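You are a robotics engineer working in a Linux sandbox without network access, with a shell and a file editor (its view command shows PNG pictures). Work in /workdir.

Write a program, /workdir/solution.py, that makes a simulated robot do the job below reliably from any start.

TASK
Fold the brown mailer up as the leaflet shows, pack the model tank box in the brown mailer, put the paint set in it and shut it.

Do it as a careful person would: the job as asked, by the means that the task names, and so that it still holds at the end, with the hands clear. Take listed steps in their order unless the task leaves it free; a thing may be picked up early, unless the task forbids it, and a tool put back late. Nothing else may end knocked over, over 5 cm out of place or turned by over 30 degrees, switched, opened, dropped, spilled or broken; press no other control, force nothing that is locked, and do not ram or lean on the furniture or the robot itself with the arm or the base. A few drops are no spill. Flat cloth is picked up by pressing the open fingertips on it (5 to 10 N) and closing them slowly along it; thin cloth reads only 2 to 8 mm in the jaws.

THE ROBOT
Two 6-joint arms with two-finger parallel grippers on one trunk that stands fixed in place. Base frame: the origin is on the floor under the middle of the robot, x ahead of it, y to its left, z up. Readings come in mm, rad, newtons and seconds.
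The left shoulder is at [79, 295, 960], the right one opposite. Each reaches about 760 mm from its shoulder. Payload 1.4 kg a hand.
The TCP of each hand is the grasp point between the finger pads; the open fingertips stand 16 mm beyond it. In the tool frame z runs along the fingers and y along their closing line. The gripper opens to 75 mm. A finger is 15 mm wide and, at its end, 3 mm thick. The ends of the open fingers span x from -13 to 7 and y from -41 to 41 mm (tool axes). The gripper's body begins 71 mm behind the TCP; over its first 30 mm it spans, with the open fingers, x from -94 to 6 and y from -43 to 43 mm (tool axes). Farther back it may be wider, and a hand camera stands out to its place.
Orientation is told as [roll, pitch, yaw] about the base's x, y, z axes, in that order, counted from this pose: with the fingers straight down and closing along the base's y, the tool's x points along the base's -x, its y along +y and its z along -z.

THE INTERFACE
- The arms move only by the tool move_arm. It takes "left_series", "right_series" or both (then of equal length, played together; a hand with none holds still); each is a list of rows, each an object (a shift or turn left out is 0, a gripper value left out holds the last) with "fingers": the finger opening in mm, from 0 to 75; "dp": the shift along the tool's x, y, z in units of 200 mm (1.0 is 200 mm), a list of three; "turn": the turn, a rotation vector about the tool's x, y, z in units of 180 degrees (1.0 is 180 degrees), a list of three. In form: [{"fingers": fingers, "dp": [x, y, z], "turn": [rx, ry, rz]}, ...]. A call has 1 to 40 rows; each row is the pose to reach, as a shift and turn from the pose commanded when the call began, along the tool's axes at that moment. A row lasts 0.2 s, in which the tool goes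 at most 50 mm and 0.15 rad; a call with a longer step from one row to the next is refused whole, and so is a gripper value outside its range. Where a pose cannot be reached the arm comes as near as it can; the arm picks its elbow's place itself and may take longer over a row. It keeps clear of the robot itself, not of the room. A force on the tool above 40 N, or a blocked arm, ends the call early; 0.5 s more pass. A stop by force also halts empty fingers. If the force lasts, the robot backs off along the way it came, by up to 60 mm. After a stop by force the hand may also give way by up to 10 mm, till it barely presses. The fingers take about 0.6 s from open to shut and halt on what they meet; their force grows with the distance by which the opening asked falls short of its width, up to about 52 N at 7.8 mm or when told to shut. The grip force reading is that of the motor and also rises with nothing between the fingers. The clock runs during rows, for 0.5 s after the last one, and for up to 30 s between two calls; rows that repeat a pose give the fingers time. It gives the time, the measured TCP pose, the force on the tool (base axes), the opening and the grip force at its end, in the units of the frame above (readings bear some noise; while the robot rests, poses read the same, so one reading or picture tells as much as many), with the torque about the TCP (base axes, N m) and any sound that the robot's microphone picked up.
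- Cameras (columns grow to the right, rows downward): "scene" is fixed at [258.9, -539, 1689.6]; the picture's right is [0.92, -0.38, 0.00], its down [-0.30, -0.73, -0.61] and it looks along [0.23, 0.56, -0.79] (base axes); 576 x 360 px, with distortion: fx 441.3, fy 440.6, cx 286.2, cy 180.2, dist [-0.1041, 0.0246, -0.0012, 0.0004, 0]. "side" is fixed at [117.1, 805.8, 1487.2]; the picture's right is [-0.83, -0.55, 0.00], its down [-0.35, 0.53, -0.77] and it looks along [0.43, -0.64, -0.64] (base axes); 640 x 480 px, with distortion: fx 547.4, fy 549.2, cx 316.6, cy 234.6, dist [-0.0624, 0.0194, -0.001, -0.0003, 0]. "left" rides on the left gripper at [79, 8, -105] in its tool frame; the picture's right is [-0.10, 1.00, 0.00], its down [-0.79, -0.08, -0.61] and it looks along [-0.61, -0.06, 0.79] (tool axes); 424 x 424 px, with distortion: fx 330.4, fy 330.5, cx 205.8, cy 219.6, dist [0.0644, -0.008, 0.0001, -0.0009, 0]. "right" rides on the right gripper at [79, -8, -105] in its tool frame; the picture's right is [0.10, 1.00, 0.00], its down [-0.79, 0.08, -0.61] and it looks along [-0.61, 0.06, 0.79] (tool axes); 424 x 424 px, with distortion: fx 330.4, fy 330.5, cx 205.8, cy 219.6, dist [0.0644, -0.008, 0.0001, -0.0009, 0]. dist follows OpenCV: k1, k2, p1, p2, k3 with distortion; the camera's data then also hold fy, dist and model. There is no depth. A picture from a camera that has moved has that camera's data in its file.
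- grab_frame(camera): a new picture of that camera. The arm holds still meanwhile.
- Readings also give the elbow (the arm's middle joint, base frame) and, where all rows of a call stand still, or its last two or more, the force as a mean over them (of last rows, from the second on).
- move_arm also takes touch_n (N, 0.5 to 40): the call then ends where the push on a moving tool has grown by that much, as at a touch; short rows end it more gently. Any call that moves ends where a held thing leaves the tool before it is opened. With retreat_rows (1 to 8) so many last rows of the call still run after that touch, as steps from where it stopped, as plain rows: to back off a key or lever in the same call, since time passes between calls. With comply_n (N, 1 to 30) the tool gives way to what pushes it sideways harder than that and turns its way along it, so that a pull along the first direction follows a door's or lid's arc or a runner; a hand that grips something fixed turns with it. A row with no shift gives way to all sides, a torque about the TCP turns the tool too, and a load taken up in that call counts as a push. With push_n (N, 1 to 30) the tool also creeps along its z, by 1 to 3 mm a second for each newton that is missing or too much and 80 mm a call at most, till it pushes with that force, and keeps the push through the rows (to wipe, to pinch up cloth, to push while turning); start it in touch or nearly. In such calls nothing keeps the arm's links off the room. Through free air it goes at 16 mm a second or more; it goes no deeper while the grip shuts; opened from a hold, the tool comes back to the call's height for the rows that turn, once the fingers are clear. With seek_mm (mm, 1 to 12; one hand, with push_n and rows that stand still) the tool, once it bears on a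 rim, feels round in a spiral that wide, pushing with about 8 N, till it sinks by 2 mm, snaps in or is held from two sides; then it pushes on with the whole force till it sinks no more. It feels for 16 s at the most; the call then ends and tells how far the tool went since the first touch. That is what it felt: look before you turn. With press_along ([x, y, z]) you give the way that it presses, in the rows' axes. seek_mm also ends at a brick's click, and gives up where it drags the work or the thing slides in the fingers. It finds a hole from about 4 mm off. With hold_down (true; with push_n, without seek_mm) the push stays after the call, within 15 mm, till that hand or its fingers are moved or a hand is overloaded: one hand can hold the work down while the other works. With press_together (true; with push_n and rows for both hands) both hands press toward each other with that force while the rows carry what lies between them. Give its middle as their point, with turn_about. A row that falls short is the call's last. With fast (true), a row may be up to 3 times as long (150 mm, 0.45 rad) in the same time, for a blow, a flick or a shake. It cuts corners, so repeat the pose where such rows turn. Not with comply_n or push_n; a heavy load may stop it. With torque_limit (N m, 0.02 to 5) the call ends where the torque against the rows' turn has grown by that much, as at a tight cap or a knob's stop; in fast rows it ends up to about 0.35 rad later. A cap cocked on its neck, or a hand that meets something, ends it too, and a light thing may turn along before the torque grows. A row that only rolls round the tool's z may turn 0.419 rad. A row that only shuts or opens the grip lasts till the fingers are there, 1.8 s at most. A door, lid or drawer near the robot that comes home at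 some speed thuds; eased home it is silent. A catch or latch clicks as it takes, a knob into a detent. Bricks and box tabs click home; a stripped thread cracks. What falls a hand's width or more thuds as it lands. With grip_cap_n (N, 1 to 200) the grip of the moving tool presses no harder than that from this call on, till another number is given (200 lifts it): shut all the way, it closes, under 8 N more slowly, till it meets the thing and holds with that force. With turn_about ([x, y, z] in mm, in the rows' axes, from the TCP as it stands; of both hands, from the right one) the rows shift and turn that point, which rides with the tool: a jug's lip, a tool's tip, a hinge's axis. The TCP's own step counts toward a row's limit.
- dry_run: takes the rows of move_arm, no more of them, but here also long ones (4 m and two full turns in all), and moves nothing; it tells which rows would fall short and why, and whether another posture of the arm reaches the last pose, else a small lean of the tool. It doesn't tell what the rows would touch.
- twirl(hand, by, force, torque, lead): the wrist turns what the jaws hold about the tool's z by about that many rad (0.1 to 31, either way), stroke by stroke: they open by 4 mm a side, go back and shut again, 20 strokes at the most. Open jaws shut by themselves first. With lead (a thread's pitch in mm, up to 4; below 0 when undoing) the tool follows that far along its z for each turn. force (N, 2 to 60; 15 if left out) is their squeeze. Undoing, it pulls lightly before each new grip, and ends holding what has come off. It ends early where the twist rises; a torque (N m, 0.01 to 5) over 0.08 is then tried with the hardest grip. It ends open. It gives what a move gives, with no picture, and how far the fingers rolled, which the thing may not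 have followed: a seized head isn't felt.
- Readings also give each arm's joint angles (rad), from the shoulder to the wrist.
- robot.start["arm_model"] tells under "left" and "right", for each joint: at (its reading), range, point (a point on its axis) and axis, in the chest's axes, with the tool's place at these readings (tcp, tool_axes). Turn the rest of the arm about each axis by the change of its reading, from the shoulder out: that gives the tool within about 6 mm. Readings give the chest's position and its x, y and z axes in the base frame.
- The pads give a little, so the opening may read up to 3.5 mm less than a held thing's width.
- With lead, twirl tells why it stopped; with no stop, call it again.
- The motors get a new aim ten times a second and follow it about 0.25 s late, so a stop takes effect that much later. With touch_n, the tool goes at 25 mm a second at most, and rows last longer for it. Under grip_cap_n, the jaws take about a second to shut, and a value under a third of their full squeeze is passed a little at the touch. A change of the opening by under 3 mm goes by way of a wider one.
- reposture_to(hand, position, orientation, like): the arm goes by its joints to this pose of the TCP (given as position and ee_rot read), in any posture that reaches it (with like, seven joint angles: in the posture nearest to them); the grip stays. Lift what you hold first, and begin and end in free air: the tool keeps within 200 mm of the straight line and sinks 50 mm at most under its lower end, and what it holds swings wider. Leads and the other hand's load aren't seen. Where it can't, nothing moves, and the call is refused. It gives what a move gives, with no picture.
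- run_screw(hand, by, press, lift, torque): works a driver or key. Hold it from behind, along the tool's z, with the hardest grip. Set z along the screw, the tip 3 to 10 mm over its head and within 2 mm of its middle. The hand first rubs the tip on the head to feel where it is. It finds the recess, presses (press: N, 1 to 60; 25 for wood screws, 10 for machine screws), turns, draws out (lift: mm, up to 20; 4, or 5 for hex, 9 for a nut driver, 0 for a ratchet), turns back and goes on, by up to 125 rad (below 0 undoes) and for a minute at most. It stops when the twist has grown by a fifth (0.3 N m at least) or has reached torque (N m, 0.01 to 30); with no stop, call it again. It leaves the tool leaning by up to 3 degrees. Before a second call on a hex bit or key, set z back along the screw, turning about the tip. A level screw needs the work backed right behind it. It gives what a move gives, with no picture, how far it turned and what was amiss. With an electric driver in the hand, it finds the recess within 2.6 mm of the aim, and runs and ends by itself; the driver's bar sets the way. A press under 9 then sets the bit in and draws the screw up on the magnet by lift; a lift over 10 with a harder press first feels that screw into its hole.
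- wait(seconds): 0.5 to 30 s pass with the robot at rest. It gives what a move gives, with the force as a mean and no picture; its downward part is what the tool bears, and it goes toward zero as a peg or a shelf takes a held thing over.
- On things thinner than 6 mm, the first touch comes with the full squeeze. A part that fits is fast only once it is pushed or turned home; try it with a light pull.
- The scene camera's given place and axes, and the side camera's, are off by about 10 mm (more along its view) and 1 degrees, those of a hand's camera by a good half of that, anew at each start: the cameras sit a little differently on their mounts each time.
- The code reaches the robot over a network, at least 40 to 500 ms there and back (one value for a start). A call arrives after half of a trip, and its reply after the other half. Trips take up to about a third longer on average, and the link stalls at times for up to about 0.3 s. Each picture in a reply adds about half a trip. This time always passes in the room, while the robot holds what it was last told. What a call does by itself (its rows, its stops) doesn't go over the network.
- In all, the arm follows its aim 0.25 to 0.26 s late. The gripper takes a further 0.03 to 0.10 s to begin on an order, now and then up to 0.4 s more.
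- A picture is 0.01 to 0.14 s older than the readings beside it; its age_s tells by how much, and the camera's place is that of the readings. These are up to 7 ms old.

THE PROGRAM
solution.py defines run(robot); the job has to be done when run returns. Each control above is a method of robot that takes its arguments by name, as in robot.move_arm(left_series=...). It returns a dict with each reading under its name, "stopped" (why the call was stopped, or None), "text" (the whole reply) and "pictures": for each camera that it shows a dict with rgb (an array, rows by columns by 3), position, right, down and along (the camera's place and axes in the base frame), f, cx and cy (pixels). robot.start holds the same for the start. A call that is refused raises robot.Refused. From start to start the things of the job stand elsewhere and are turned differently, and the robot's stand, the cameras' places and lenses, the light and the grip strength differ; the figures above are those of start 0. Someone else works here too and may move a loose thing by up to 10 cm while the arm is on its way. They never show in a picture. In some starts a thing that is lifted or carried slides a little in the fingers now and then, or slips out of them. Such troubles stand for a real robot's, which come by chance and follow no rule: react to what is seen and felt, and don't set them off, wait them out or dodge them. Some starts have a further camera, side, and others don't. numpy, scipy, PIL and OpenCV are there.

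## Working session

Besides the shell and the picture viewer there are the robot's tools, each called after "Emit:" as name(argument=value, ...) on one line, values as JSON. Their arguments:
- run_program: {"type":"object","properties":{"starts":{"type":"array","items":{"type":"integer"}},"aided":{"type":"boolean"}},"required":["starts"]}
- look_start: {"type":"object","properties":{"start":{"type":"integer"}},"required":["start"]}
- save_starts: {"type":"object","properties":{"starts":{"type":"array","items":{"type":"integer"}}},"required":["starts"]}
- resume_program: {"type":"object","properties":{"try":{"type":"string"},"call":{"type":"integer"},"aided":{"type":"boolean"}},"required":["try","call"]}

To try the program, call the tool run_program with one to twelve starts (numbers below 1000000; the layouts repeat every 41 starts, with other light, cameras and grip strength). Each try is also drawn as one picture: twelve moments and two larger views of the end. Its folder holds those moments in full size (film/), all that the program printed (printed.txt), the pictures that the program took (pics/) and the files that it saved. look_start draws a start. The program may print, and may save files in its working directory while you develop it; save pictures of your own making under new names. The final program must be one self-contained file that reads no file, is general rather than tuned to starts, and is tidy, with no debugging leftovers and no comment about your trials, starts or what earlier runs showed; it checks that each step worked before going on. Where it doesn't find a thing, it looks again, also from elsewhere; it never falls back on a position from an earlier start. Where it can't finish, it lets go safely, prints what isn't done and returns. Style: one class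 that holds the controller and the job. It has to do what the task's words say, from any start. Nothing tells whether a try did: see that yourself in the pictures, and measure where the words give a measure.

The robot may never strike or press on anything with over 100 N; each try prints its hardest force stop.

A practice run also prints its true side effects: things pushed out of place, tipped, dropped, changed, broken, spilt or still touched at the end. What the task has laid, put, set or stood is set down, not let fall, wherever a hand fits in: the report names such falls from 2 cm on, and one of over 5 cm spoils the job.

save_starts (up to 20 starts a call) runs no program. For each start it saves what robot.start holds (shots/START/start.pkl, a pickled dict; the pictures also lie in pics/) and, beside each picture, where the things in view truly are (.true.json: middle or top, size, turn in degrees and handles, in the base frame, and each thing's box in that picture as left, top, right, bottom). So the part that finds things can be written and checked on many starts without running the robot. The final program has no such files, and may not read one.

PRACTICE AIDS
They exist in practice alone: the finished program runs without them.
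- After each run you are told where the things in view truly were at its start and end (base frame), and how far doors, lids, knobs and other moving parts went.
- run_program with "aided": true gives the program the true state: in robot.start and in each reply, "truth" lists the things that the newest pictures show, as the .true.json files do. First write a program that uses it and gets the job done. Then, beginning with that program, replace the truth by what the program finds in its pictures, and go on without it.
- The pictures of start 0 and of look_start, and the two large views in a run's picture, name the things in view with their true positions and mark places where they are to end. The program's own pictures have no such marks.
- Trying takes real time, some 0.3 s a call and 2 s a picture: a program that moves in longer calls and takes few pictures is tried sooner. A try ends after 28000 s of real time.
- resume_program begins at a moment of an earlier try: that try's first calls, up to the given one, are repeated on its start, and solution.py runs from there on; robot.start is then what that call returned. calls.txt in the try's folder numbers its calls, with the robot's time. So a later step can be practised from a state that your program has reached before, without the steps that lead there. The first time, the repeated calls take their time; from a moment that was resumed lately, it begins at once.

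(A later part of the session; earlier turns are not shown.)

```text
start 280: the program ran to its end; ended at 918 s after 535 calls; force stops 2, the hardest at 40 N; side effects: none; picture: runs/086_start280/film.png
truly, at the start (base frame, mm): brown mailer middle [411.0, -54.0, 751.0], turned -78.0 degrees; model tank box middle [521.0, 312.0, 760.0], turned 136.0 degrees; brown mailer inside top [415.0, -53.0, 753.0], turned -78.0 degrees; paint set middle [679.0, -205.0, 758.0], turned -18.0 degrees; brown mailer right inner wall middle [450.0, -236.0, 751.0], turned to -0.0 degrees (shut 90.0, open 0.0); brown mailer right front ear middle [355.0, -176.0, 751.0], turned to -0.0 degrees (shut 90.0, open 0.0); brown mailer right wall top middle [443.0, -203.0, 751.0], turned to -0.0 degrees (shut 90.0, open 0.0); brown mailer left inner wall middle [371.0, 127.0, 751.0], turned to -0.0 degrees (shut 90.0, open 0.0); brown mailer right outer wall middle [436.0, -170.0, 751.0], turned to -0.0 degrees (shut 90.0, open 0.0); brown mailer left wall top middle [378.0, 95.0, 751.0], turned to -0.0 degrees (shut 90.0, open 0.0)
truly, at the end (base frame, mm): brown mailer middle [372.0, -48.0, 751.0], turned -98.0 degrees; model tank box middle [372.0, -48.0, 763.0], turned 81.0 degrees; paint set middle [372.0, -55.0, 782.0], turned 82.0 degrees; brown mailer right wall top middle [360.0, -133.0, 813.0], turned to 83.9 degrees (shut 90.0, open 0.0); brown mailer right outer wall middle [359.0, -136.0, 782.0], turned to 89.6 degrees (shut 90.0, open 0.0); brown mailer right front ear middle [331.0, -128.0, 781.0], turned to 89.4 degrees (shut 90.0, open 0.0); brown mailer right inner wall middle [360.0, -129.0, 784.0], turned to 95.4 degrees (shut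 90.0, open 0.0); brown mailer right lid wing middle [362.0, -124.0, 789.0], turned to 91.6 degrees (shut 90.0, open 0.0); brown mailer right back ear middle [388.0, -137.0, 780.0], turned to 89.5 degrees (shut 90.0, open 0.0); brown mailer lid middle [372.0, -48.0, 811.0], turned to 90.6 degrees (shut 90.0, open 0.0); brown mailer left wall top middle [384.0, 36.0, 813.0], turned to 86.7 degrees (shut 90.0, open 0.0); brown mailer tuck flap middle [323.0, -41.0, 782.0], turned to 89.0 degrees (shut 90.0, open 0.0); brown mailer front wall middle [320.0, -41.0, 782.0], turned to 88.9 degrees (shut 90.0, open 0.0); brown mailer left outer wall middle [384.0, 39.0, 782.0], turned to 89.5 degrees (shut 90.0, open 0.0); brown mailer left inner wall middle [383.0, 32.0, 783.0], turned to 92.7 degrees (shut 90.0, open 0.0); brown mailer left lid wing middle [384.0, 27.0, 789.0], turned to 90.9 degrees (shut 90.0, open 0.0)
truly, parts that move: brown mailer right inner wall turns from 90 (shut) to 0 (open) degrees: -0 at the start, -0.1 to 112.2 on the way, 95.4 at the end; brown mailer right front ear turns from 90 (shut) to 0 (open) degrees: -0 at the start, -1.3 to 168.6 on the way, 89.4 at the end; brown mailer right wall top turns from 90 (shut) to 0 (open) degrees: -0 at the start, -0 to 90 on the way, 83.9 at the end; brown mailer left inner wall turns from 90 (shut) to 0 (open) degrees: -0 at the start, -0.1 to 112.3 on the way, 92.7 at the end; brown mailer right outer wall turns from 90 (shut) to 0 (open) degrees: -0 at the start, -0 to 90.4 on the way, 89.6 at the end; brown mailer left wall top turns from 90 (shut) to 0 (open) degrees: -0 at the start, -0.4 to 91.3 on the way, 86.7 at the end; brown mailer front wall turns from 90 (shut) to 0 (open) degrees: 0 at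 the start, 0 to 130.1 on the way, 88.9 at the end; brown mailer left outer wall turns from 90 (shut) to 0 (open) degrees: -0 at the start, -0 to 90.4 on the way, 89.5 at the end
Could not raise the front wall yet: the front wall does not stay up
The mailer is folded, packed and shut.

start 281: the program ran to its end; ended at 894 s after 476 calls; force stops 3, the hardest at 40 N; side effects: none; picture: runs/086_start281/film.png
truly, at the start (base frame, mm): brown mailer middle [354.0, -37.0, 751.0], turned -105.0 degrees; model tank box middle [408.0, 240.0, 760.0], turned -61.0 degrees; brown mailer inside top [358.0, -38.0, 753.0], turned -105.0 degrees; paint set middle [419.0, -288.0, 758.0], turned 33.0 degrees; brown mailer right wall top middle [315.0, -185.0, 751.0], turned to -0.0 degrees (shut 90.0, open 0.0); brown mailer right outer wall middle [324.0, -152.0, 751.0], turned to -0.0 degrees (shut 90.0, open 0.0); brown mailer right inner wall middle [307.0, -217.0, 751.0], turned to -0.0 degrees (shut 90.0, open 0.0); brown mailer right front ear middle [249.0, -121.0, 751.0], turned to -0.0 degrees (shut 90.0, open 0.0); brown mailer right back ear middle [405.0, -162.0, 751.0], turned to 0.0 degrees (shut 90.0, open 0.0); brown mailer front wall middle [275.0, -17.0, 751.0], turned to 0.0 degrees (shut 90.0, open 0.0); brown mailer back wall middle [433.0, -58.0, 751.0], turned to -0.0 degrees (shut 90.0, open 0.0); brown mailer right lid wing middle [486.0, -174.0, 751.0], turned to 0.0 degrees (shut 90.0, open 0.0); brown mailer lid middle [511.0, -78.0, 751.0], turned to -0.0 degrees (shut 90.0, open 0.0); brown mailer left front ear middle [303.0, 87.0, 751.0], turned to -0.0 degrees (shut 90.0, open 0.0); mailer leaflet middle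 [593.0, 308.0, 883.0], turned -90.0 degrees; brown mailer left outer wall middle [384.0, 78.0, 751.0], turned to -0.0 degrees (shut 90.0, open 0.0)
truly, at the end (base frame, mm): brown mailer middle [399.0, -41.0, 751.0], turned -133.0 degrees; model tank box middle [401.0, -42.0, 763.0], turned -132.0 degrees; brown mailer inside top [402.0, -43.0, 753.0], turned -133.0 degrees; paint set middle [646.0, -290.0, 758.0], turned 32.0 degrees; brown mailer right lid wing middle [377.0, -157.0, 862.0], turned to 1.7 degrees (shut 90.0, open 0.0); brown mailer right wall top middle [340.0, -103.0, 813.0], turned to 86.7 degrees (shut 90.0, open 0.0); brown mailer right back ear middle [364.0, -125.0, 783.0], turned to 89.4 degrees (shut 90.0, open 0.0); brown mailer tuck flap middle [452.0, -91.0, 938.0], turned to -0.4 degrees (shut 90.0, open 0.0); brown mailer right outer wall middle [338.0, -105.0, 782.0], turned to 89.5 degrees (shut 90.0, open 0.0); brown mailer right inner wall middle [343.0, -100.0, 783.0], turned to 92.7 degrees (shut 90.0, open 0.0); brown mailer lid middle [446.0, -85.0, 862.0], turned to -0.1 degrees (shut 90.0, open 0.0); brown mailer right front ear middle [319.0, -83.0, 781.0], turned to 89.4 degrees (shut 90.0, open 0.0); mailer leaflet middle [601.0, 308.0, 883.0], turned -89.0 degrees; brown mailer back wall middle [439.0, -78.0, 782.0], turned to 83.4 degrees (shut 90.0, open 0.0); brown mailer left front ear middle [436.0, 41.0, 781.0], turned to 89.4 degrees (shut 90.0, open 0.0); brown mailer left wall top middle [457.0, 22.0, 813.0], turned to 88.0 degrees (shut 90.0, open 0.0)
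truly, parts that move: brown mailer right wall top turns from 90 (shut) to 0 (open) degrees: -0 at the start, -0 to 94.1 on the way, 86.7 at the end; brown mailer right outer wall turns from 90 (shut) to 0 (open) degrees: -0 at the start, -0 to 90.1 on the way, 89.5 at the end; brown mailer right inner wall turns from 90 (shut) to 0 (open) degrees: -0 at the start, -0 to 110.4 on the way, 92.7 at the end; brown mailer right front ear turns from 90 (shut) to 0 (open) degrees: -0 at the start, -0 to 167.9 on the way, 89.4 at the end; brown mailer right back ear turns from 90 (shut) to 0 (open) degrees: 0 at the start, -35.6 to 172 on the way, 89.4 at the end; brown mailer front wall turns from 90 (shut) to 0 (open) degrees: 0 at the start, 0 to 130.4 on the way, 89.5 at the end; brown mailer back wall turns from 90 (shut) to 0 (open) degrees: -0 at the start, -0.1 to 151.7 on the way, 83.4 at the end; brown mailer right lid wing turns from 90 (shut) to 0 (open) degrees: 0 at the start, 0 to 32.2 on the way, 1.7 at the end
Could not pack the paint set yet: the right hand came down on the paint set
Could not pack the paint set yet: the right hand came down on the paint set
Could not pack the paint set yet: the right hand came down on the paint set
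Could not pack the paint set yet: the right hand came down on the paint set
Not done: pack the paint set; fold the left wing; fold the right wing; shut the lid.

start 283: the program ran to its end; ended at 947 s after 503 calls; force stops 1, the hardest at 40 N; side effects: none; picture: runs/086_start283/film.png
truly, at the start (base frame, mm): brown mailer middle [462.0, -80.0, 751.0], turned -56.0 degrees; model tank box middle [450.0, 283.0, 760.0], turned -81.0 degrees; brown mailer inside top [465.0, -78.0, 753.0], turned -56.0 degrees; paint set middle [669.0, -209.0, 758.0], turned -153.0 degrees; brown mailer left inner wall middle [357.0, 73.0, 751.0], turned to -0.0 degrees (shut 90.0, open 0.0); brown mailer left wall top middle [376.0, 46.0, 751.0], turned to -0.0 degrees (shut 90.0, open 0.0); brown mailer left outer wall middle [395.0, 18.0, 751.0], turned to -0.0 degrees (shut 90.0, open 0.0); brown mailer front wall middle [394.0, -126.0, 751.0], turned to 0.0 degrees (shut 90.0, open 0.0); brown mailer left front ear middle [335.0, -37.0, 751.0], turned to -0.0 degrees (shut 90.0, open 0.0); brown mailer left back ear middle [468.0, 54.0, 751.0], turned to 0.0 degrees (shut 90.0, open 0.0); brown mailer right front ear middle [455.0, -215.0, 751.0], turned to -0.0 degrees (shut 90.0, open 0.0); brown mailer left lid wing middle [540.0, 93.0, 751.0], turned to 0.0 degrees (shut 90.0, open 0.0); brown mailer right outer wall middle [528.0, -179.0, 751.0], turned to -0.0 degrees (shut 90.0, open 0.0); brown mailer back wall middle [530.0, -34.0, 751.0], turned to -0.0 degrees (shut 90.0, open 0.0); brown mailer right wall top middle [547.0, -207.0, 751.0], turned to -0.0 degrees (shut 90.0, open 0.0); brown mailer right inner wall middle [566.0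, -234.0, 751.0], turned to -0.0 degrees (shut 90.0, open 0.0)
truly, at the end (base frame, mm): brown mailer middle [366.0, -74.0, 751.0], turned -98.0 degrees; model tank box middle [368.0, -75.0, 763.0], turned -99.0 degrees; brown mailer inside top [370.0, -75.0, 753.0], turned -98.0 degrees; paint set middle [369.0, -74.0, 782.0], turned -98.0 degrees; brown mailer right wall top middle [354.0, -159.0, 813.0], turned to 84.8 degrees (shut 90.0, open 0.0); brown mailer right lid wing middle [354.0, -149.0, 795.0], turned to 93.1 degrees (shut 90.0, open 0.0); brown mailer right outer wall middle [354.0, -162.0, 782.0], turned to 89.6 degrees (shut 90.0, open 0.0); brown mailer right front ear middle [325.0, -155.0, 781.0], turned to 89.4 degrees (shut 90.0, open 0.0); brown mailer right inner wall middle [355.0, -155.0, 783.0], turned to 94.5 degrees (shut 90.0, open 0.0); brown mailer right back ear middle [382.0, -163.0, 780.0], turned to 89.5 degrees (shut 90.0, open 0.0); brown mailer lid middle [366.0, -74.0, 817.0], turned to 83.1 degrees (shut 90.0, open 0.0); brown mailer tuck flap middle [318.0, -68.0, 795.0], turned to 95.8 degrees (shut 90.0, open 0.0); brown mailer front wall middle [314.0, -67.0, 782.0], turned to 88.9 degrees (shut 90.0, open 0.0); brown mailer back wall middle [416.0, -81.0, 782.0], turned to 91.2 degrees (shut 90.0, open 0.0); brown mailer left lid wing middle [375.0, 1.0, 795.0], turned to 91.9 degrees (shut 90.0, open 0.0); brown mailer left wall top middle [378.0, 10.0, 813.0], turned to 89.0 degrees (shut 90.0, open 0.0)
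truly, parts that move: brown mailer left inner wall turns from 90 (shut) to 0 (open) degrees: -0 at the start, -0 to 111.4 on the way, 90.3 at the end; brown mailer left wall top turns from 90 (shut) to 0 (open) degrees: -0 at the start, -0.4 to 98.6 on the way, 89 at the end; brown mailer left outer wall turns from 90 (shut) to 0 (open) degrees: -0 at the start, -0 to 90.4 on the way, 89.5 at the end; brown mailer front wall turns from 90 (shut) to 0 (open) degrees: 0 at the start, 0 to 130 on the way, 88.9 at the end; brown mailer left front ear turns from 90 (shut) to 0 (open) degrees: -0 at the start, -1 to 165.3 on the way, 89.4 at the end; brown mailer left back ear turns from 90 (shut) to 0 (open) degrees: 0 at the start, -35.8 to 172 on the way, 89.5 at the end; brown mailer right front ear turns from 90 (shut) to 0 (open) degrees: -0 at the start, -1.4 to 167.9 on the way, 89.4 at the end; brown mailer left lid wing turns from 90 (shut) to 0 (open) degrees: 0 at the start, 0 to 172 on the way, 91.9 at the end
The mailer is folded, packed and shut.

start 286: the program ran to its end; ended at 900 s after 516 calls; force stops 0; side effects: none; picture: runs/086_start286/film.png
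truly, at the start (base frame, mm): brown mailer middle [379.0, -60.0, 751.0], turned -82.0 degrees; model tank box middle [448.0, 194.0, 760.0], turned -66.0 degrees; brown mailer inside top [383.0, -59.0, 753.0], turned -82.0 degrees; paint set middle [546.0, -227.0, 758.0], turned -6.0 degrees; brown mailer left inner wall middle [353.0, 124.0, 751.0], turned to -0.0 degrees (shut 90.0, open 0.0); mailer leaflet middle [625.0, 312.0, 883.0], turned -86.0 degrees; brown mailer right inner wall middle [405.0, -244.0, 751.0], turned to -0.0 degrees (shut 90.0, open 0.0); brown mailer right front ear middle [314.0, -177.0, 751.0], turned to -0.0 degrees (shut 90.0, open 0.0); brown mailer right wall top middle [400.0, -211.0, 751.0], turned to -0.0 degrees (shut 90.0, open 0.0); brown mailer left wall top middle [358.0, 92.0, 751.0], turned to -0.0 degrees (shut 90.0, open 0.0); brown mailer right outer wall middle [396.0, -178.0, 751.0], turned to -0.0 degrees (shut 90.0, open 0.0); brown mailer left outer wall middle [362.0, 58.0, 751.0], turned to -0.0 degrees (shut 90.0, open 0.0); brown mailer left front ear middle [284.0, 35.0, 751.0], turned to -0.0 degrees (shut 90.0, open 0.0)
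truly, at the end (base frame, mm): brown mailer middle [388.0, -52.0, 751.0], turned -100.0 degrees; model tank box middle [392.0, -49.0, 763.0], turned -100.0 degrees; brown mailer inside top [392.0, -53.0, 753.0], turned -100.0 degrees; paint set middle [391.0, -54.0, 782.0], turned 80.0 degrees; brown mailer right wall top middle [373.0, -136.0, 813.0], turned to 83.4 degrees (shut 90.0, open 0.0); brown mailer right outer wall middle [373.0, -139.0, 782.0], turned to 89.6 degrees (shut 90.0, open 0.0); brown mailer right front ear middle [344.0, -131.0, 781.0], turned to 89.4 degrees (shut 90.0, open 0.0); brown mailer right inner wall middle [374.0, -132.0, 784.0], turned to 95.9 degrees (shut 90.0, open 0.0); brown mailer right lid wing middle [376.0, -128.0, 788.0], turned to 91.8 degrees (shut 90.0, open 0.0); brown mailer right back ear middle [401.0, -141.0, 780.0], turned to 89.5 degrees (shut 90.0, open 0.0); brown mailer lid middle [388.0, -52.0, 810.0], turned to 91.4 degrees (shut 90.0, open 0.0); brown mailer front wall middle [337.0, -43.0, 782.0], turned to 89.1 degrees (shut 90.0, open 0.0); brown mailer tuck flap middle [340.0, -44.0, 781.0], turned to 88.2 degrees (shut 90.0, open 0.0); brown mailer back wall middle [438.0, -61.0, 782.0], turned to 91.2 degrees (shut 90.0, open 0.0); brown mailer left wall top middle [403.0, 32.0, 813.0], turned to 87.0 degrees (shut 90.0, open 0.0); mailer leaflet middle [625.0, 312.0, 883.0], turned -86.0 degrees
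truly, parts that move: brown mailer left inner wall turns from 90 (shut) to 0 (open) degrees: -0 at the start, -0 to 111.4 on the way, 92.3 at the end; brown mailer right inner wall turns from 90 (shut) to 0 (open) degrees: -0 at the start, -0 to 112.1 on the way, 95.9 at the end; brown mailer right front ear turns from 90 (shut) to 0 (open) degrees: -0 at the start, -1.2 to 167.1 on the way, 89.4 at the end; brown mailer right wall top turns from 90 (shut) to 0 (open) degrees: -0 at the start, -0 to 87.4 on the way, 83.4 at the end; brown mailer left wall top turns from 90 (shut) to 0 (open) degrees: -0 at the start, -0.4 to 90.1 on the way, 87 at the end; brown mailer right outer wall turns from 90 (shut) to 0 (open) degrees: -0 at the start, -0 to 90.4 on the way, 89.6 at the end; brown mailer left outer wall turns from 90 (shut) to 0 (open) degrees: -0 at the start, -0 to 90.4 on the way, 89.5 at the end; brown mailer left front ear turns from 90 (shut) to 0 (open) degrees: -0 at the start, -1.1 to 166.3 on the way, 89.4 at the end
The mailer is folded, packed and shut.

start 271: the program ran to its end; ended at 1016 s after 508 calls; force stops 0; side effects: none; picture: runs/086_start271/film.png
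truly, at the start (base frame, mm): brown mailer middle [330.0, 101.0, 751.0], turned -98.0 degrees; model tank box middle [378.0, 413.0, 760.0], turned 142.0 degrees; brown mailer inside top [334.0, 100.0, 753.0], turned -98.0 degrees; paint set middle [457.0, -197.0, 758.0], turned 173.0 degrees; brown mailer right inner wall middle [305.0, -83.0, 751.0], turned to -0.0 degrees (shut 90.0, open 0.0); brown mailer right wall top middle [310.0, -51.0, 751.0], turned to -0.0 degrees (shut 90.0, open 0.0); brown mailer right outer wall middle [314.0, -17.0, 751.0], turned to -0.0 degrees (shut 90.0, open 0.0); brown mailer right front ear middle [236.0, 5.0, 751.0], turned to -0.0 degrees (shut 90.0, open 0.0); brown mailer right back ear middle [395.0, -16.0, 751.0], turned to 0.0 degrees (shut 90.0, open 0.0); brown mailer front wall middle [249.0, 112.0, 751.0], turned to 0.0 degrees (shut 90.0, open 0.0); brown mailer back wall middle [411.0, 90.0, 751.0], turned to -0.0 degrees (shut 90.0, open 0.0); brown mailer right lid wing middle [478.0, -19.0, 751.0], turned to 0.0 degrees (shut 90.0, open 0.0); brown mailer lid middle [491.0, 79.0, 751.0], turned to -0.0 degrees (shut 90.0, open 0.0); brown mailer left front ear middle [264.0, 218.0, 751.0], turned to -0.0 degrees (shut 90.0, open 0.0); brown mailer left outer wall middle [345.0, 219.0, 751.0], turned to -0.0 degrees (shut 90.0, open 0.0); brown mailer left back ear middle [424.0, 197.0, 751.0], turned to 0.0 degrees (shut 90.0, open 0.0)
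truly, at the end (base frame, mm): brown mailer middle [373.0, -2.0, 751.0], turned -95.0 degrees; model tank box middle [376.0, 2.0, 763.0], turned 85.0 degrees; brown mailer inside top [377.0, -2.0, 753.0], turned -95.0 degrees; paint set middle [371.0, -4.0, 782.0], turned -95.0 degrees; brown mailer left wall top middle [379.0, 83.0, 813.0], turned to 85.5 degrees (shut 90.0, open 0.0); brown mailer right wall top middle [366.0, -87.0, 813.0], turned to 87.3 degrees (shut 90.0, open 0.0); brown mailer left front ear middle [350.0, 85.0, 781.0], turned to 89.4 degrees (shut 90.0, open 0.0); brown mailer left outer wall middle [380.0, 86.0, 782.0], turned to 89.6 degrees (shut 90.0, open 0.0); brown mailer right outer wall middle [366.0, -90.0, 782.0], turned to 89.5 degrees (shut 90.0, open 0.0); brown mailer right front ear middle [336.0, -85.0, 781.0], turned to 89.4 degrees (shut 90.0, open 0.0); brown mailer left inner wall middle [379.0, 79.0, 783.0], turned to 93.8 degrees (shut 90.0, open 0.0); brown mailer left lid wing middle [380.0, 73.0, 788.0], turned to 92.7 degrees (shut 90.0, open 0.0); brown mailer right inner wall middle [366.0, -83.0, 783.0], turned to 92.0 degrees (shut 90.0, open 0.0); brown mailer right lid wing middle [368.0, -78.0, 788.0], turned to 92.8 degrees (shut 90.0, open 0.0); brown mailer right back ear middle [394.0, -89.0, 780.0], turned to 89.5 degrees (shut 90.0, open 0.0); brown mailer left back ear middle [408.0, 80.0, 780.0], turned to 89.5 degrees (shut 90.0, open 0.0)
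truly, parts that move: brown mailer right inner wall turns from 90 (shut) to 0 (open) degrees: -0 at the start, -0 to 109.7 on the way, 92 at the end; brown mailer right wall top turns from 90 (shut) to 0 (open) degrees: -0 at the start, -0 to 98.5 on the way, 87.3 at the end; brown mailer right outer wall turns from 90 (shut) to 0 (open) degrees: -0 at the start, -0 to 90.4 on the way, 89.5 at the end; brown mailer right front ear turns from 90 (shut) to 0 (open) degrees: -0 at the start, -1.2 to 166 on the way, 89.4 at the end; brown mailer right back ear turns from 90 (shut) to 0 (open) degrees: 0 at the start, -39.6 to 169.7 on the way, 89.5 at the end; brown mailer front wall turns from 90 (shut) to 0 (open) degrees: 0 at the start, 0 to 130.9 on the way, 88.8 at the end; brown mailer back wall turns from 90 (shut) to 0 (open) degrees: -0 at the start, -0.1 to 152.8 on the way, 91.2 at the end; brown mailer right lid wing turns from 90 (shut) to 0 (open) degrees: 0 at the start, 0 to 172 on the way, 92.8 at the end
The mailer is folded, packed and shut.

start 268: the program ran to its end; ended at 1107 s after 527 calls; force stops 2, the hardest at 40 N; side effects: none; picture: runs/086_start268/film.png
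truly, at the start (base frame, mm): brown mailer middle [470.0, -41.0, 751.0], turned -77.0 degrees; model tank box middle [453.0, 366.0, 760.0], turned 20.0 degrees; brown mailer inside top [474.0, -40.0, 753.0], turned -77.0 degrees; paint set middle [648.0, -216.0, 758.0], turned 38.0 degrees; brown mailer left inner wall middle [429.0, 140.0, 751.0], turned to -0.0 degrees (shut 90.0, open 0.0); brown mailer left wall top middle [436.0, 108.0, 751.0], turned to -0.0 degrees (shut 90.0, open 0.0); brown mailer left front ear middle [368.0, 46.0, 751.0], turned to -0.0 degrees (shut 90.0, open 0.0); brown mailer left outer wall middle [444.0, 75.0, 751.0], turned to -0.0 degrees (shut 90.0, open 0.0); brown mailer left back ear middle [525.0, 82.0, 751.0], turned to 0.0 degrees (shut 90.0, open 0.0); brown mailer front wall middle [391.0, -59.0, 751.0], turned to 0.0 degrees (shut 90.0, open 0.0); brown mailer left lid wing middle [607.0, 92.0, 751.0], turned to 0.0 degrees (shut 90.0, open 0.0); brown mailer back wall middle [551.0, -23.0, 751.0], turned to -0.0 degrees (shut 90.0, open 0.0); brown mailer right front ear middle [416.0, -164.0, 751.0], turned to -0.0 degrees (shut 90.0, open 0.0); brown mailer lid middle [629.0, -5.0, 751.0], turned to -0.0 degrees (shut 90.0, open 0.0); brown mailer right inner wall middle [512.0, -222.0, 751.0], turned to -0.0 degrees (shut 90.0, open 0.0); mailer leaflet middle [697.0, 375.0, 883.0], turned -87.0 degrees
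truly, at the end (base frame, mm): brown mailer middle [373.0, -38.0, 751.0], turned -96.0 degrees; model tank box middle [375.0, -37.0, 763.0], turned -97.0 degrees; paint set middle [374.0, -43.0, 782.0], turned 84.0 degrees; brown mailer right wall top middle [363.0, -123.0, 813.0], turned to 84.5 degrees (shut 90.0, open 0.0); brown mailer right front ear middle [334.0, -119.0, 781.0], turned to 89.4 degrees (shut 90.0, open 0.0); brown mailer right outer wall middle [363.0, -126.0, 782.0], turned to 89.6 degrees (shut 90.0, open 0.0); brown mailer right inner wall middle [364.0, -119.0, 783.0], turned to 94.8 degrees (shut 90.0, open 0.0); brown mailer right lid wing middle [365.0, -113.0, 788.0], turned to 92.9 degrees (shut 90.0, open 0.0); brown mailer left wall top middle [382.0, 47.0, 812.0], turned to 92.2 degrees (shut 90.0, open 0.0); brown mailer left front ear middle [353.0, 50.0, 781.0], turned to 89.4 degrees (shut 90.0, open 0.0); brown mailer lid middle [373.0, -38.0, 810.0], turned to 91.4 degrees (shut 90.0, open 0.0); brown mailer left outer wall middle [383.0, 50.0, 782.0], turned to 89.6 degrees (shut 90.0, open 0.0); brown mailer left inner wall middle [382.0, 43.0, 783.0], turned to 87.1 degrees (shut 90.0, open 0.0); brown mailer front wall middle [321.0, -32.0, 782.0], turned to 89.1 degrees (shut 90.0, open 0.0); brown mailer tuck flap middle [324.0, -32.0, 781.0], turned to 88.2 degrees (shut 90.0, open 0.0); brown mailer left lid wing middle [383.0, 37.0, 788.0], turned to 93.8 degrees (shut 90.0, open 0.0)
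truly, parts that move: brown mailer left inner wall turns from 90 (shut) to 0 (open) degrees: -0 at the start, -0.1 to 110.9 on the way, 87.1 at the end; brown mailer left wall top turns from 90 (shut) to 0 (open) degrees: -0 at the start, -0.4 to 99 on the way, 92.2 at the end; brown mailer left front ear turns from 90 (shut) to 0 (open) degrees: -0 at the start, -1.4 to 166.4 on the way, 89.4 at the end; brown mailer left outer wall turns from 90 (shut) to 0 (open) degrees: -0 at the start, -0 to 90.4 on the way, 89.6 at the end; brown mailer left back ear turns from 90 (shut) to 0 (open) degrees: 0 at the start, -38 to 172 on the way, 89.5 at the end; brown mailer front wall turns from 90 (shut) to 0 (open) degrees: 0 at the start, 0 to 130.4 on the way, 89.1 at the end; brown mailer left lid wing turns from 90 (shut) to 0 (open) degrees: 0 at the start, 0 to 172 on the way, 93.8 at the end; brown mailer back wall turns from 90 (shut) to 0 (open) degrees: -0 at the start, -0.3 to 152.3 on the way, 91.2 at the end
Could not raise the front wall yet: a move was cut short: stopped in row 3 (right hand): the force on the tool passed its limit at 40 N (the readings are from after the stop); the commanded pose is now the measured one
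The mailer is folded, packed and shut.

start 274: the program ran to its end; ended at 956 s after 500 calls; force stops 0; side effects: none; picture: runs/086_start274/film.png
truly, at the start (base frame, mm): brown mailer middle [321.0, 99.0, 751.0], turned -81.0 degrees; model tank box middle [403.0, 352.0, 760.0], turned -113.0 degrees; brown mailer inside top [325.0, 100.0, 753.0], turned -81.0 degrees; paint set middle [583.0, -114.0, 758.0], turned 66.0 degrees; brown mailer left wall top middle [298.0, 250.0, 751.0], turned to -0.0 degrees (shut 90.0, open 0.0); brown mailer left inner wall middle [293.0, 283.0, 751.0], turned to -0.0 degrees (shut 90.0, open 0.0); brown mailer left outer wall middle [303.0, 217.0, 751.0], turned to -0.0 degrees (shut 90.0, open 0.0); brown mailer left front ear middle [225.0, 193.0, 751.0], turned to -0.0 degrees (shut 90.0, open 0.0); brown mailer left back ear middle [384.0, 218.0, 751.0], turned to 0.0 degrees (shut 90.0, open 0.0); brown mailer left lid wing middle [466.0, 222.0, 751.0], turned to 0.0 degrees (shut 90.0, open 0.0); brown mailer front wall middle [240.0, 87.0, 751.0], turned to 0.0 degrees (shut 90.0, open 0.0); brown mailer back wall middle [402.0, 112.0, 751.0], turned to -0.0 degrees (shut 90.0, open 0.0); brown mailer lid middle [481.0, 124.0, 751.0], turned to -0.0 degrees (shut 90.0, open 0.0); brown mailer right inner wall middle [348.0, -84.0, 751.0], turned to -0.0 degrees (shut 90.0, open 0.0); brown mailer right front ear middle [257.0, -19.0, 751.0], turned to -0.0 degrees (shut 90.0, open 0.0); brown mailer right outer wall middle [338.0, -18.0, 751.0], turned to -0.0 degrees (shut 90.0, open 0.0)
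truly, at the end (base frame, mm): brown mailer middle [388.0, 13.0, 751.0], turned -94.0 degrees; model tank box middle [391.0, 15.0, 763.0], turned 85.0 degrees; brown mailer inside top [392.0, 13.0, 753.0], turned -94.0 degrees; paint set middle [389.0, 9.0, 782.0], turned 86.0 degrees; brown mailer left wall top middle [394.0, 98.0, 813.0], turned to 85.4 degrees (shut 90.0, open 0.0); brown mailer right wall top middle [381.0, -72.0, 813.0], turned to 86.5 degrees (shut 90.0, open 0.0); brown mailer left front ear middle [365.0, 101.0, 781.0], turned to 89.4 degrees (shut 90.0, open 0.0); brown mailer left outer wall middle [395.0, 102.0, 782.0], turned to 89.6 degrees (shut 90.0, open 0.0); brown mailer right outer wall middle [381.0, -75.0, 782.0], turned to 89.5 degrees (shut 90.0, open 0.0); brown mailer right front ear middle [351.0, -69.0, 781.0], turned to 89.4 degrees (shut 90.0, open 0.0); brown mailer left inner wall middle [394.0, 94.0, 783.0], turned to 93.9 degrees (shut 90.0, open 0.0); brown mailer right inner wall middle [381.0, -68.0, 783.0], turned to 92.8 degrees (shut 90.0, open 0.0); brown mailer left lid wing middle [395.0, 90.0, 788.0], turned to 91.2 degrees (shut 90.0, open 0.0); brown mailer right lid wing middle [383.0, -63.0, 788.0], turned to 91.7 degrees (shut 90.0, open 0.0); brown mailer right back ear middle [409.0, -74.0, 780.0], turned to 89.5 degrees (shut 90.0, open 0.0); brown mailer left back ear middle [423.0, 96.0, 780.0], turned to 89.5 degrees (shut 90.0, open 0.0)
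truly, parts that move: brown mailer left wall top turns from 90 (shut) to 0 (open) degrees: -0 at the start, -0.3 to 98.6 on the way, 85.4 at the end; brown mailer left inner wall turns from 90 (shut) to 0 (open) degrees: -0 at the start, -0 to 111.5 on the way, 93.9 at the end; brown mailer left outer wall turns from 90 (shut) to 0 (open) degrees: -0 at the start, -0 to 90.4 on the way, 89.6 at the end; brown mailer left front ear turns from 90 (shut) to 0 (open) degrees: -0 at the start, -1.5 to 166.4 on the way, 89.4 at the end; brown mailer left back ear turns from 90 (shut) to 0 (open) degrees: 0 at the start, -36.7 to 172 on the way, 89.5 at the end; brown mailer left lid wing turns from 90 (shut) to 0 (open) degrees: 0 at the start, 0 to 172 on the way, 91.2 at the end; brown mailer front wall turns from 90 (shut) to 0 (open) degrees: 0 at the start, 0 to 130.4 on the way, 88.4 at the end; brown mailer back wall turns from 90 (shut) to 0 (open) degrees: -0 at the start, -0.1 to 152 on the way, 91.2 at the end
The mailer is folded, packed and shut.

start 275: the program ran to its end; ended at 1003 s after 522 calls; force stops 0; side effects: none; picture: runs/086_start275/film.png
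truly, at the start (base frame, mm): brown mailer middle [502.0, 38.0, 751.0], turned 67.0 degrees; model tank box middle [522.0, 400.0, 760.0], turned 42.0 degrees; brown mailer inside top [499.0, 40.0, 753.0], turned 67.0 degrees; paint set middle [778.0, -221.0, 758.0], turned 106.0 degrees; brown mailer right lid wing middle [391.0, 193.0, 751.0], turned to 0.0 degrees (shut 90.0, open 0.0); brown mailer left inner wall middle [431.0, -133.0, 751.0], turned to -0.0 degrees (shut 90.0, open 0.0); brown mailer tuck flap middle [282.0, 130.0, 751.0], turned to -0.0 degrees (shut 90.0, open 0.0); brown mailer left wall top middle [444.0, -103.0, 751.0], turned to -0.0 degrees (shut 90.0, open 0.0); brown mailer right back ear middle [470.0, 168.0, 751.0], turned to 0.0 degrees (shut 90.0, open 0.0); brown mailer lid middle [352.0, 101.0, 751.0], turned to -0.0 degrees (shut 90.0, open 0.0)
truly, at the end (base frame, mm): brown mailer middle [387.0, -17.0, 751.0], turned -94.0 degrees; model tank box middle [391.0, -14.0, 763.0], turned -93.0 degrees; paint set middle [387.0, -16.0, 782.0], turned -95.0 degrees; brown mailer right wall top middle [381.0, -102.0, 813.0], turned to 90.0 degrees (shut 90.0, open 0.0); brown mailer right front ear middle [351.0, -100.0, 781.0], turned to 89.4 degrees (shut 90.0, open 0.0); brown mailer right outer wall middle [380.0, -105.0, 782.0], turned to 89.5 degrees (shut 90.0, open 0.0); brown mailer right lid wing middle [381.0, -93.0, 790.0], turned to 91.8 degrees (shut 90.0, open 0.0); brown mailer right inner wall middle [381.0, -98.0, 783.0], turned to 89.3 degrees (shut 90.0, open 0.0); brown mailer right back ear middle [409.0, -104.0, 780.0], turned to 89.5 degrees (shut 90.0, open 0.0); brown mailer left wall top middle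 [393.0, 68.0, 813.0], turned to 86.3 degrees (shut 90.0, open 0.0); brown mailer left front ear middle [364.0, 70.0, 781.0], turned to 89.4 degrees (shut 90.0, open 0.0); brown mailer left outer wall middle [394.0, 71.0, 782.0], turned to 89.6 degrees (shut 90.0, open 0.0); brown mailer left inner wall middle [393.0, 64.0, 783.0], turned to 93.0 degrees (shut 90.0, open 0.0); brown mailer left lid wing middle [393.0, 59.0, 790.0], turned to 91.6 degrees (shut 90.0, open 0.0); brown mailer lid middle [387.0, -17.0, 812.0], turned to 88.9 degrees (shut 90.0, open 0.0); brown mailer tuck flap middle [338.0, -13.0, 785.0], turned to 90.7 degrees (shut 90.0, open 0.0)
truly, parts that move: brown mailer right lid wing turns from 90 (shut) to 0 (open) degrees: 0 at the start, 0 to 172 on the way, 91.8 at the end; brown mailer left inner wall turns from 90 (shut) to 0 (open) degrees: -0 at the start, -0 to 111.1 on the way, 93 at the end; brown mailer tuck flap turns from 90 (shut) to 0 (open) degrees: -0 at the start, -0.5 to 135.6 on the way, 90.7 at the end; brown mailer left wall top turns from 90 (shut) to 0 (open) degrees: -0 at the start, -0.4 to 97.8 on the way, 86.3 at the end; brown mailer right back ear turns from 90 (shut) to 0 (open) degrees: 0 at the start, -34.9 to 172 on the way, 89.5 at the end; brown mailer lid turns from 90 (shut) to 0 (open) degrees: -0 at the start, -16.1 to 91.5 on the way, 88.9 at the end; brown mailer back wall turns from 90 (shut) to 0 (open) degrees: -0 at the start, -0.1 to 151.5 on the way, 91.2 at the end; brown mailer left outer wall turns from 90 (shut) to 0 (open) degrees: -0 at the start, -0 to 90.4 on the way, 89.6 at the end
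The mailer is folded, packed and shut.

start 260: the program ran to its end; ended at 1023 s after 588 calls; force stops 0; side effects: none; picture: runs/086_start260/film.png
truly, at the start (base frame, mm): brown mailer middle [458.0, 8.0, 751.0], turned -67.0 degrees; model tank box middle [633.0, 314.0, 760.0], turned -71.0 degrees; brown mailer inside top [462.0, 9.0, 753.0], turned -67.0 degrees; paint set middle [773.0, -122.0, 758.0], turned 55.0 degrees; brown mailer left inner wall middle [387.0, 179.0, 751.0], turned to -0.0 degrees (shut 90.0, open 0.0); brown mailer right front ear middle [425.0, -122.0, 751.0], turned to -0.0 degrees (shut 90.0, open 0.0); brown mailer left wall top middle [399.0, 149.0, 751.0], turned to -0.0 degrees (shut 90.0, open 0.0); brown mailer right inner wall middle [529.0, -164.0, 751.0], turned to -0.0 degrees (shut 90.0, open 0.0); brown mailer right wall top middle [517.0, -133.0, 751.0], turned to -0.0 degrees (shut 90.0, open 0.0)
truly, at the end (base frame, mm): brown mailer middle [401.0, -6.0, 751.0], turned -92.0 degrees; model tank box middle [404.0, 1.0, 763.0], turned -94.0 degrees; brown mailer inside top [405.0, -6.0, 753.0], turned -92.0 degrees; paint set middle [405.0, -2.0, 782.0], turned 87.0 degrees; brown mailer right wall top middle [397.0, -91.0, 813.0], turned to 83.3 degrees (shut 90.0, open 0.0); brown mailer right front ear middle [364.0, -90.0, 783.0], turned to 89.4 degrees (shut 90.0, open 0.0); brown mailer right outer wall middle [397.0, -95.0, 782.0], turned to 89.6 degrees (shut 90.0, open 0.0); brown mailer right inner wall middle [397.0, -88.0, 784.0], turned to 96.0 degrees (shut 90.0, open 0.0); brown mailer right lid wing middle [399.0, -79.0, 788.0], turned to 100.9 degrees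 (shut 90.0, open 0.0); brown mailer left wall top middle [404.0, 79.0, 813.0], turned to 88.3 degrees (shut 90.0, open 0.0); brown mailer left front ear middle [371.0, 80.0, 783.0], turned to 89.4 degrees (shut 90.0, open 0.0); brown mailer left outer wall middle [404.0, 82.0, 782.0], turned to 89.5 degrees (shut 90.0, open 0.0); brown mailer left inner wall middle [404.0, 75.0, 783.0], turned to 91.0 degrees (shut 90.0, open 0.0); brown mailer left lid wing middle [405.0, 70.0, 788.0], turned to 92.2 degrees (shut 90.0, open 0.0); brown mailer left back ear middle [432.0, 78.0, 780.0], turned to 89.5 degrees (shut 90.0, open 0.0); brown mailer lid middle [401.0, -6.0, 810.0], turned to 91.4 degrees (shut 90.0, open 0.0)
truly, parts that move: brown mailer left inner wall turns from 90 (shut) to 0 (open) degrees: -0 at the start, -0 to 112.5 on the way, 91 at the end; brown mailer right front ear turns from 90 (shut) to 0 (open) degrees: -0 at the start, -0.9 to 167.9 on the way, 89.4 at the end; brown mailer left wall top turns from 90 (shut) to 0 (open) degrees: -0 at the start, -0.4 to 90.3 on the way, 88.3 at the end; brown mailer right inner wall turns from 90 (shut) to 0 (open) degrees: -0 at the start, -0 to 112 on the way, 96 at the end; brown mailer right wall top turns from 90 (shut) to 0 (open) degrees: -0 at the start, -0 to 88.2 on the way, 83.3 at the end; brown mailer left outer wall turns from 90 (shut) to 0 (open) degrees: -0 at the start, -0 to 90.4 on the way, 89.5 at the end; brown mailer left front ear turns from 90 (shut) to 0 (open) degrees: -0 at the start, -1 to 167.8 on the way, 89.4 at the end; brown mailer left back ear turns from 90 (shut) to 0 (open) degrees: 0 at the start, -31.9 to 171.9 on the way, 89.5 at the end
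Could not fold the right wing yet: the right wing does not stay in
The mailer is folded, packed and shut.
```

```bash
cd /workdir; ls runs/086_start283/pics | grep png | tail -8 | tr '\n' ' '; tail -32 runs/086_start283/calls.txt | tr '\n' ';'; echo; ls runs/086_start281/pics | grep png | tail -22 | tr '\n' ' '; cat dev/pic.py
```

```text
491_right.png 501_right.png 507_right.png 510_left.png 518_right.png 529_right.png 545_right.png 551_right.png 472 884.7 s move_arm;473 886.2 s move_arm;474 887.3 s move_arm;475 890.7 s move_arm;476 890.9 s grab_frame;477 893.6 s move_arm;478 896.8 s move_arm;479 899.6 s move_arm;480 900.5 s move_arm;481 901.4 s move_arm;482 905.9 s move_arm;483 907.8 s move_arm;484 909.1 s move_arm;485 912.0 s move_arm;486 914.3 s move_arm;487 916.8 s move_arm;488 918.5 s move_arm;489 921.5 s move_arm;490 923.4 s move_arm;491 923.6 s grab_frame;492 927.1 s move_arm;493 929.2 s move_arm;494 930.6 s move_arm;495 932.7 s move_arm;496 934.9 s move_arm;497 935.1 s grab_frame;498 937.7 s move_arm;499 939.2 s move_arm;500 940.3 s move_arm;501 941.6 s move_arm;502 944.3 s move_arm;503 946.5 s move_arm;
307_left.png 319_left.png 338_left.png 340_left.png 348_left.png 351_left.png 363_left.png 365_left.png 382_right.png 384_right.png 403_right.png 408_right.png 425_right.png 427_right.png 447_right.png 451_right.png 468_right.png 470_right.png 490_right.png 494_right.png 510_right.png 512_right.png "pic.py cols width RUN:call[:cam] ... -> /tmp/m.png from log.pkl"
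import sys,pickle,glob,cv2,numpy as np
cols,w=int(sys.argv[1]),int(sys.argv[2]); C={}; ims=[]
for a in sys.argv[3:]:
    r,n=a.split(':')[:2]; d=glob.glob(f'/workdir/runs/{r}')[0]
    if d not in C: C[d]=pickle.load(open(d+'/log.pkl','rb'))[0]
    l=min(C[d],key=lambda l:abs(l['n']-int(n))); im=l['shot']['rgb'][...,::-1]; im=cv2.resize(im,(w,w*im.shape[0]//im.shape[1]),interpolation=cv2.INTER_CUBIC); im=np.pad(im,((0,w-im.shape[0]),(0,0),(0,0)))
    cv2.putText(im,f"{r[-3:]}:{l['n']}",(3,14),0,.5,(0,255,255),1); ims.append(im)
ims+=[ims[0]*0]*(-len(ims)%cols); cv2.imwrite('/tmp/m.png',np.vstack([np.hstack(ims[i:i+cols]) for i in range(0,len(ims),cols)]))
```

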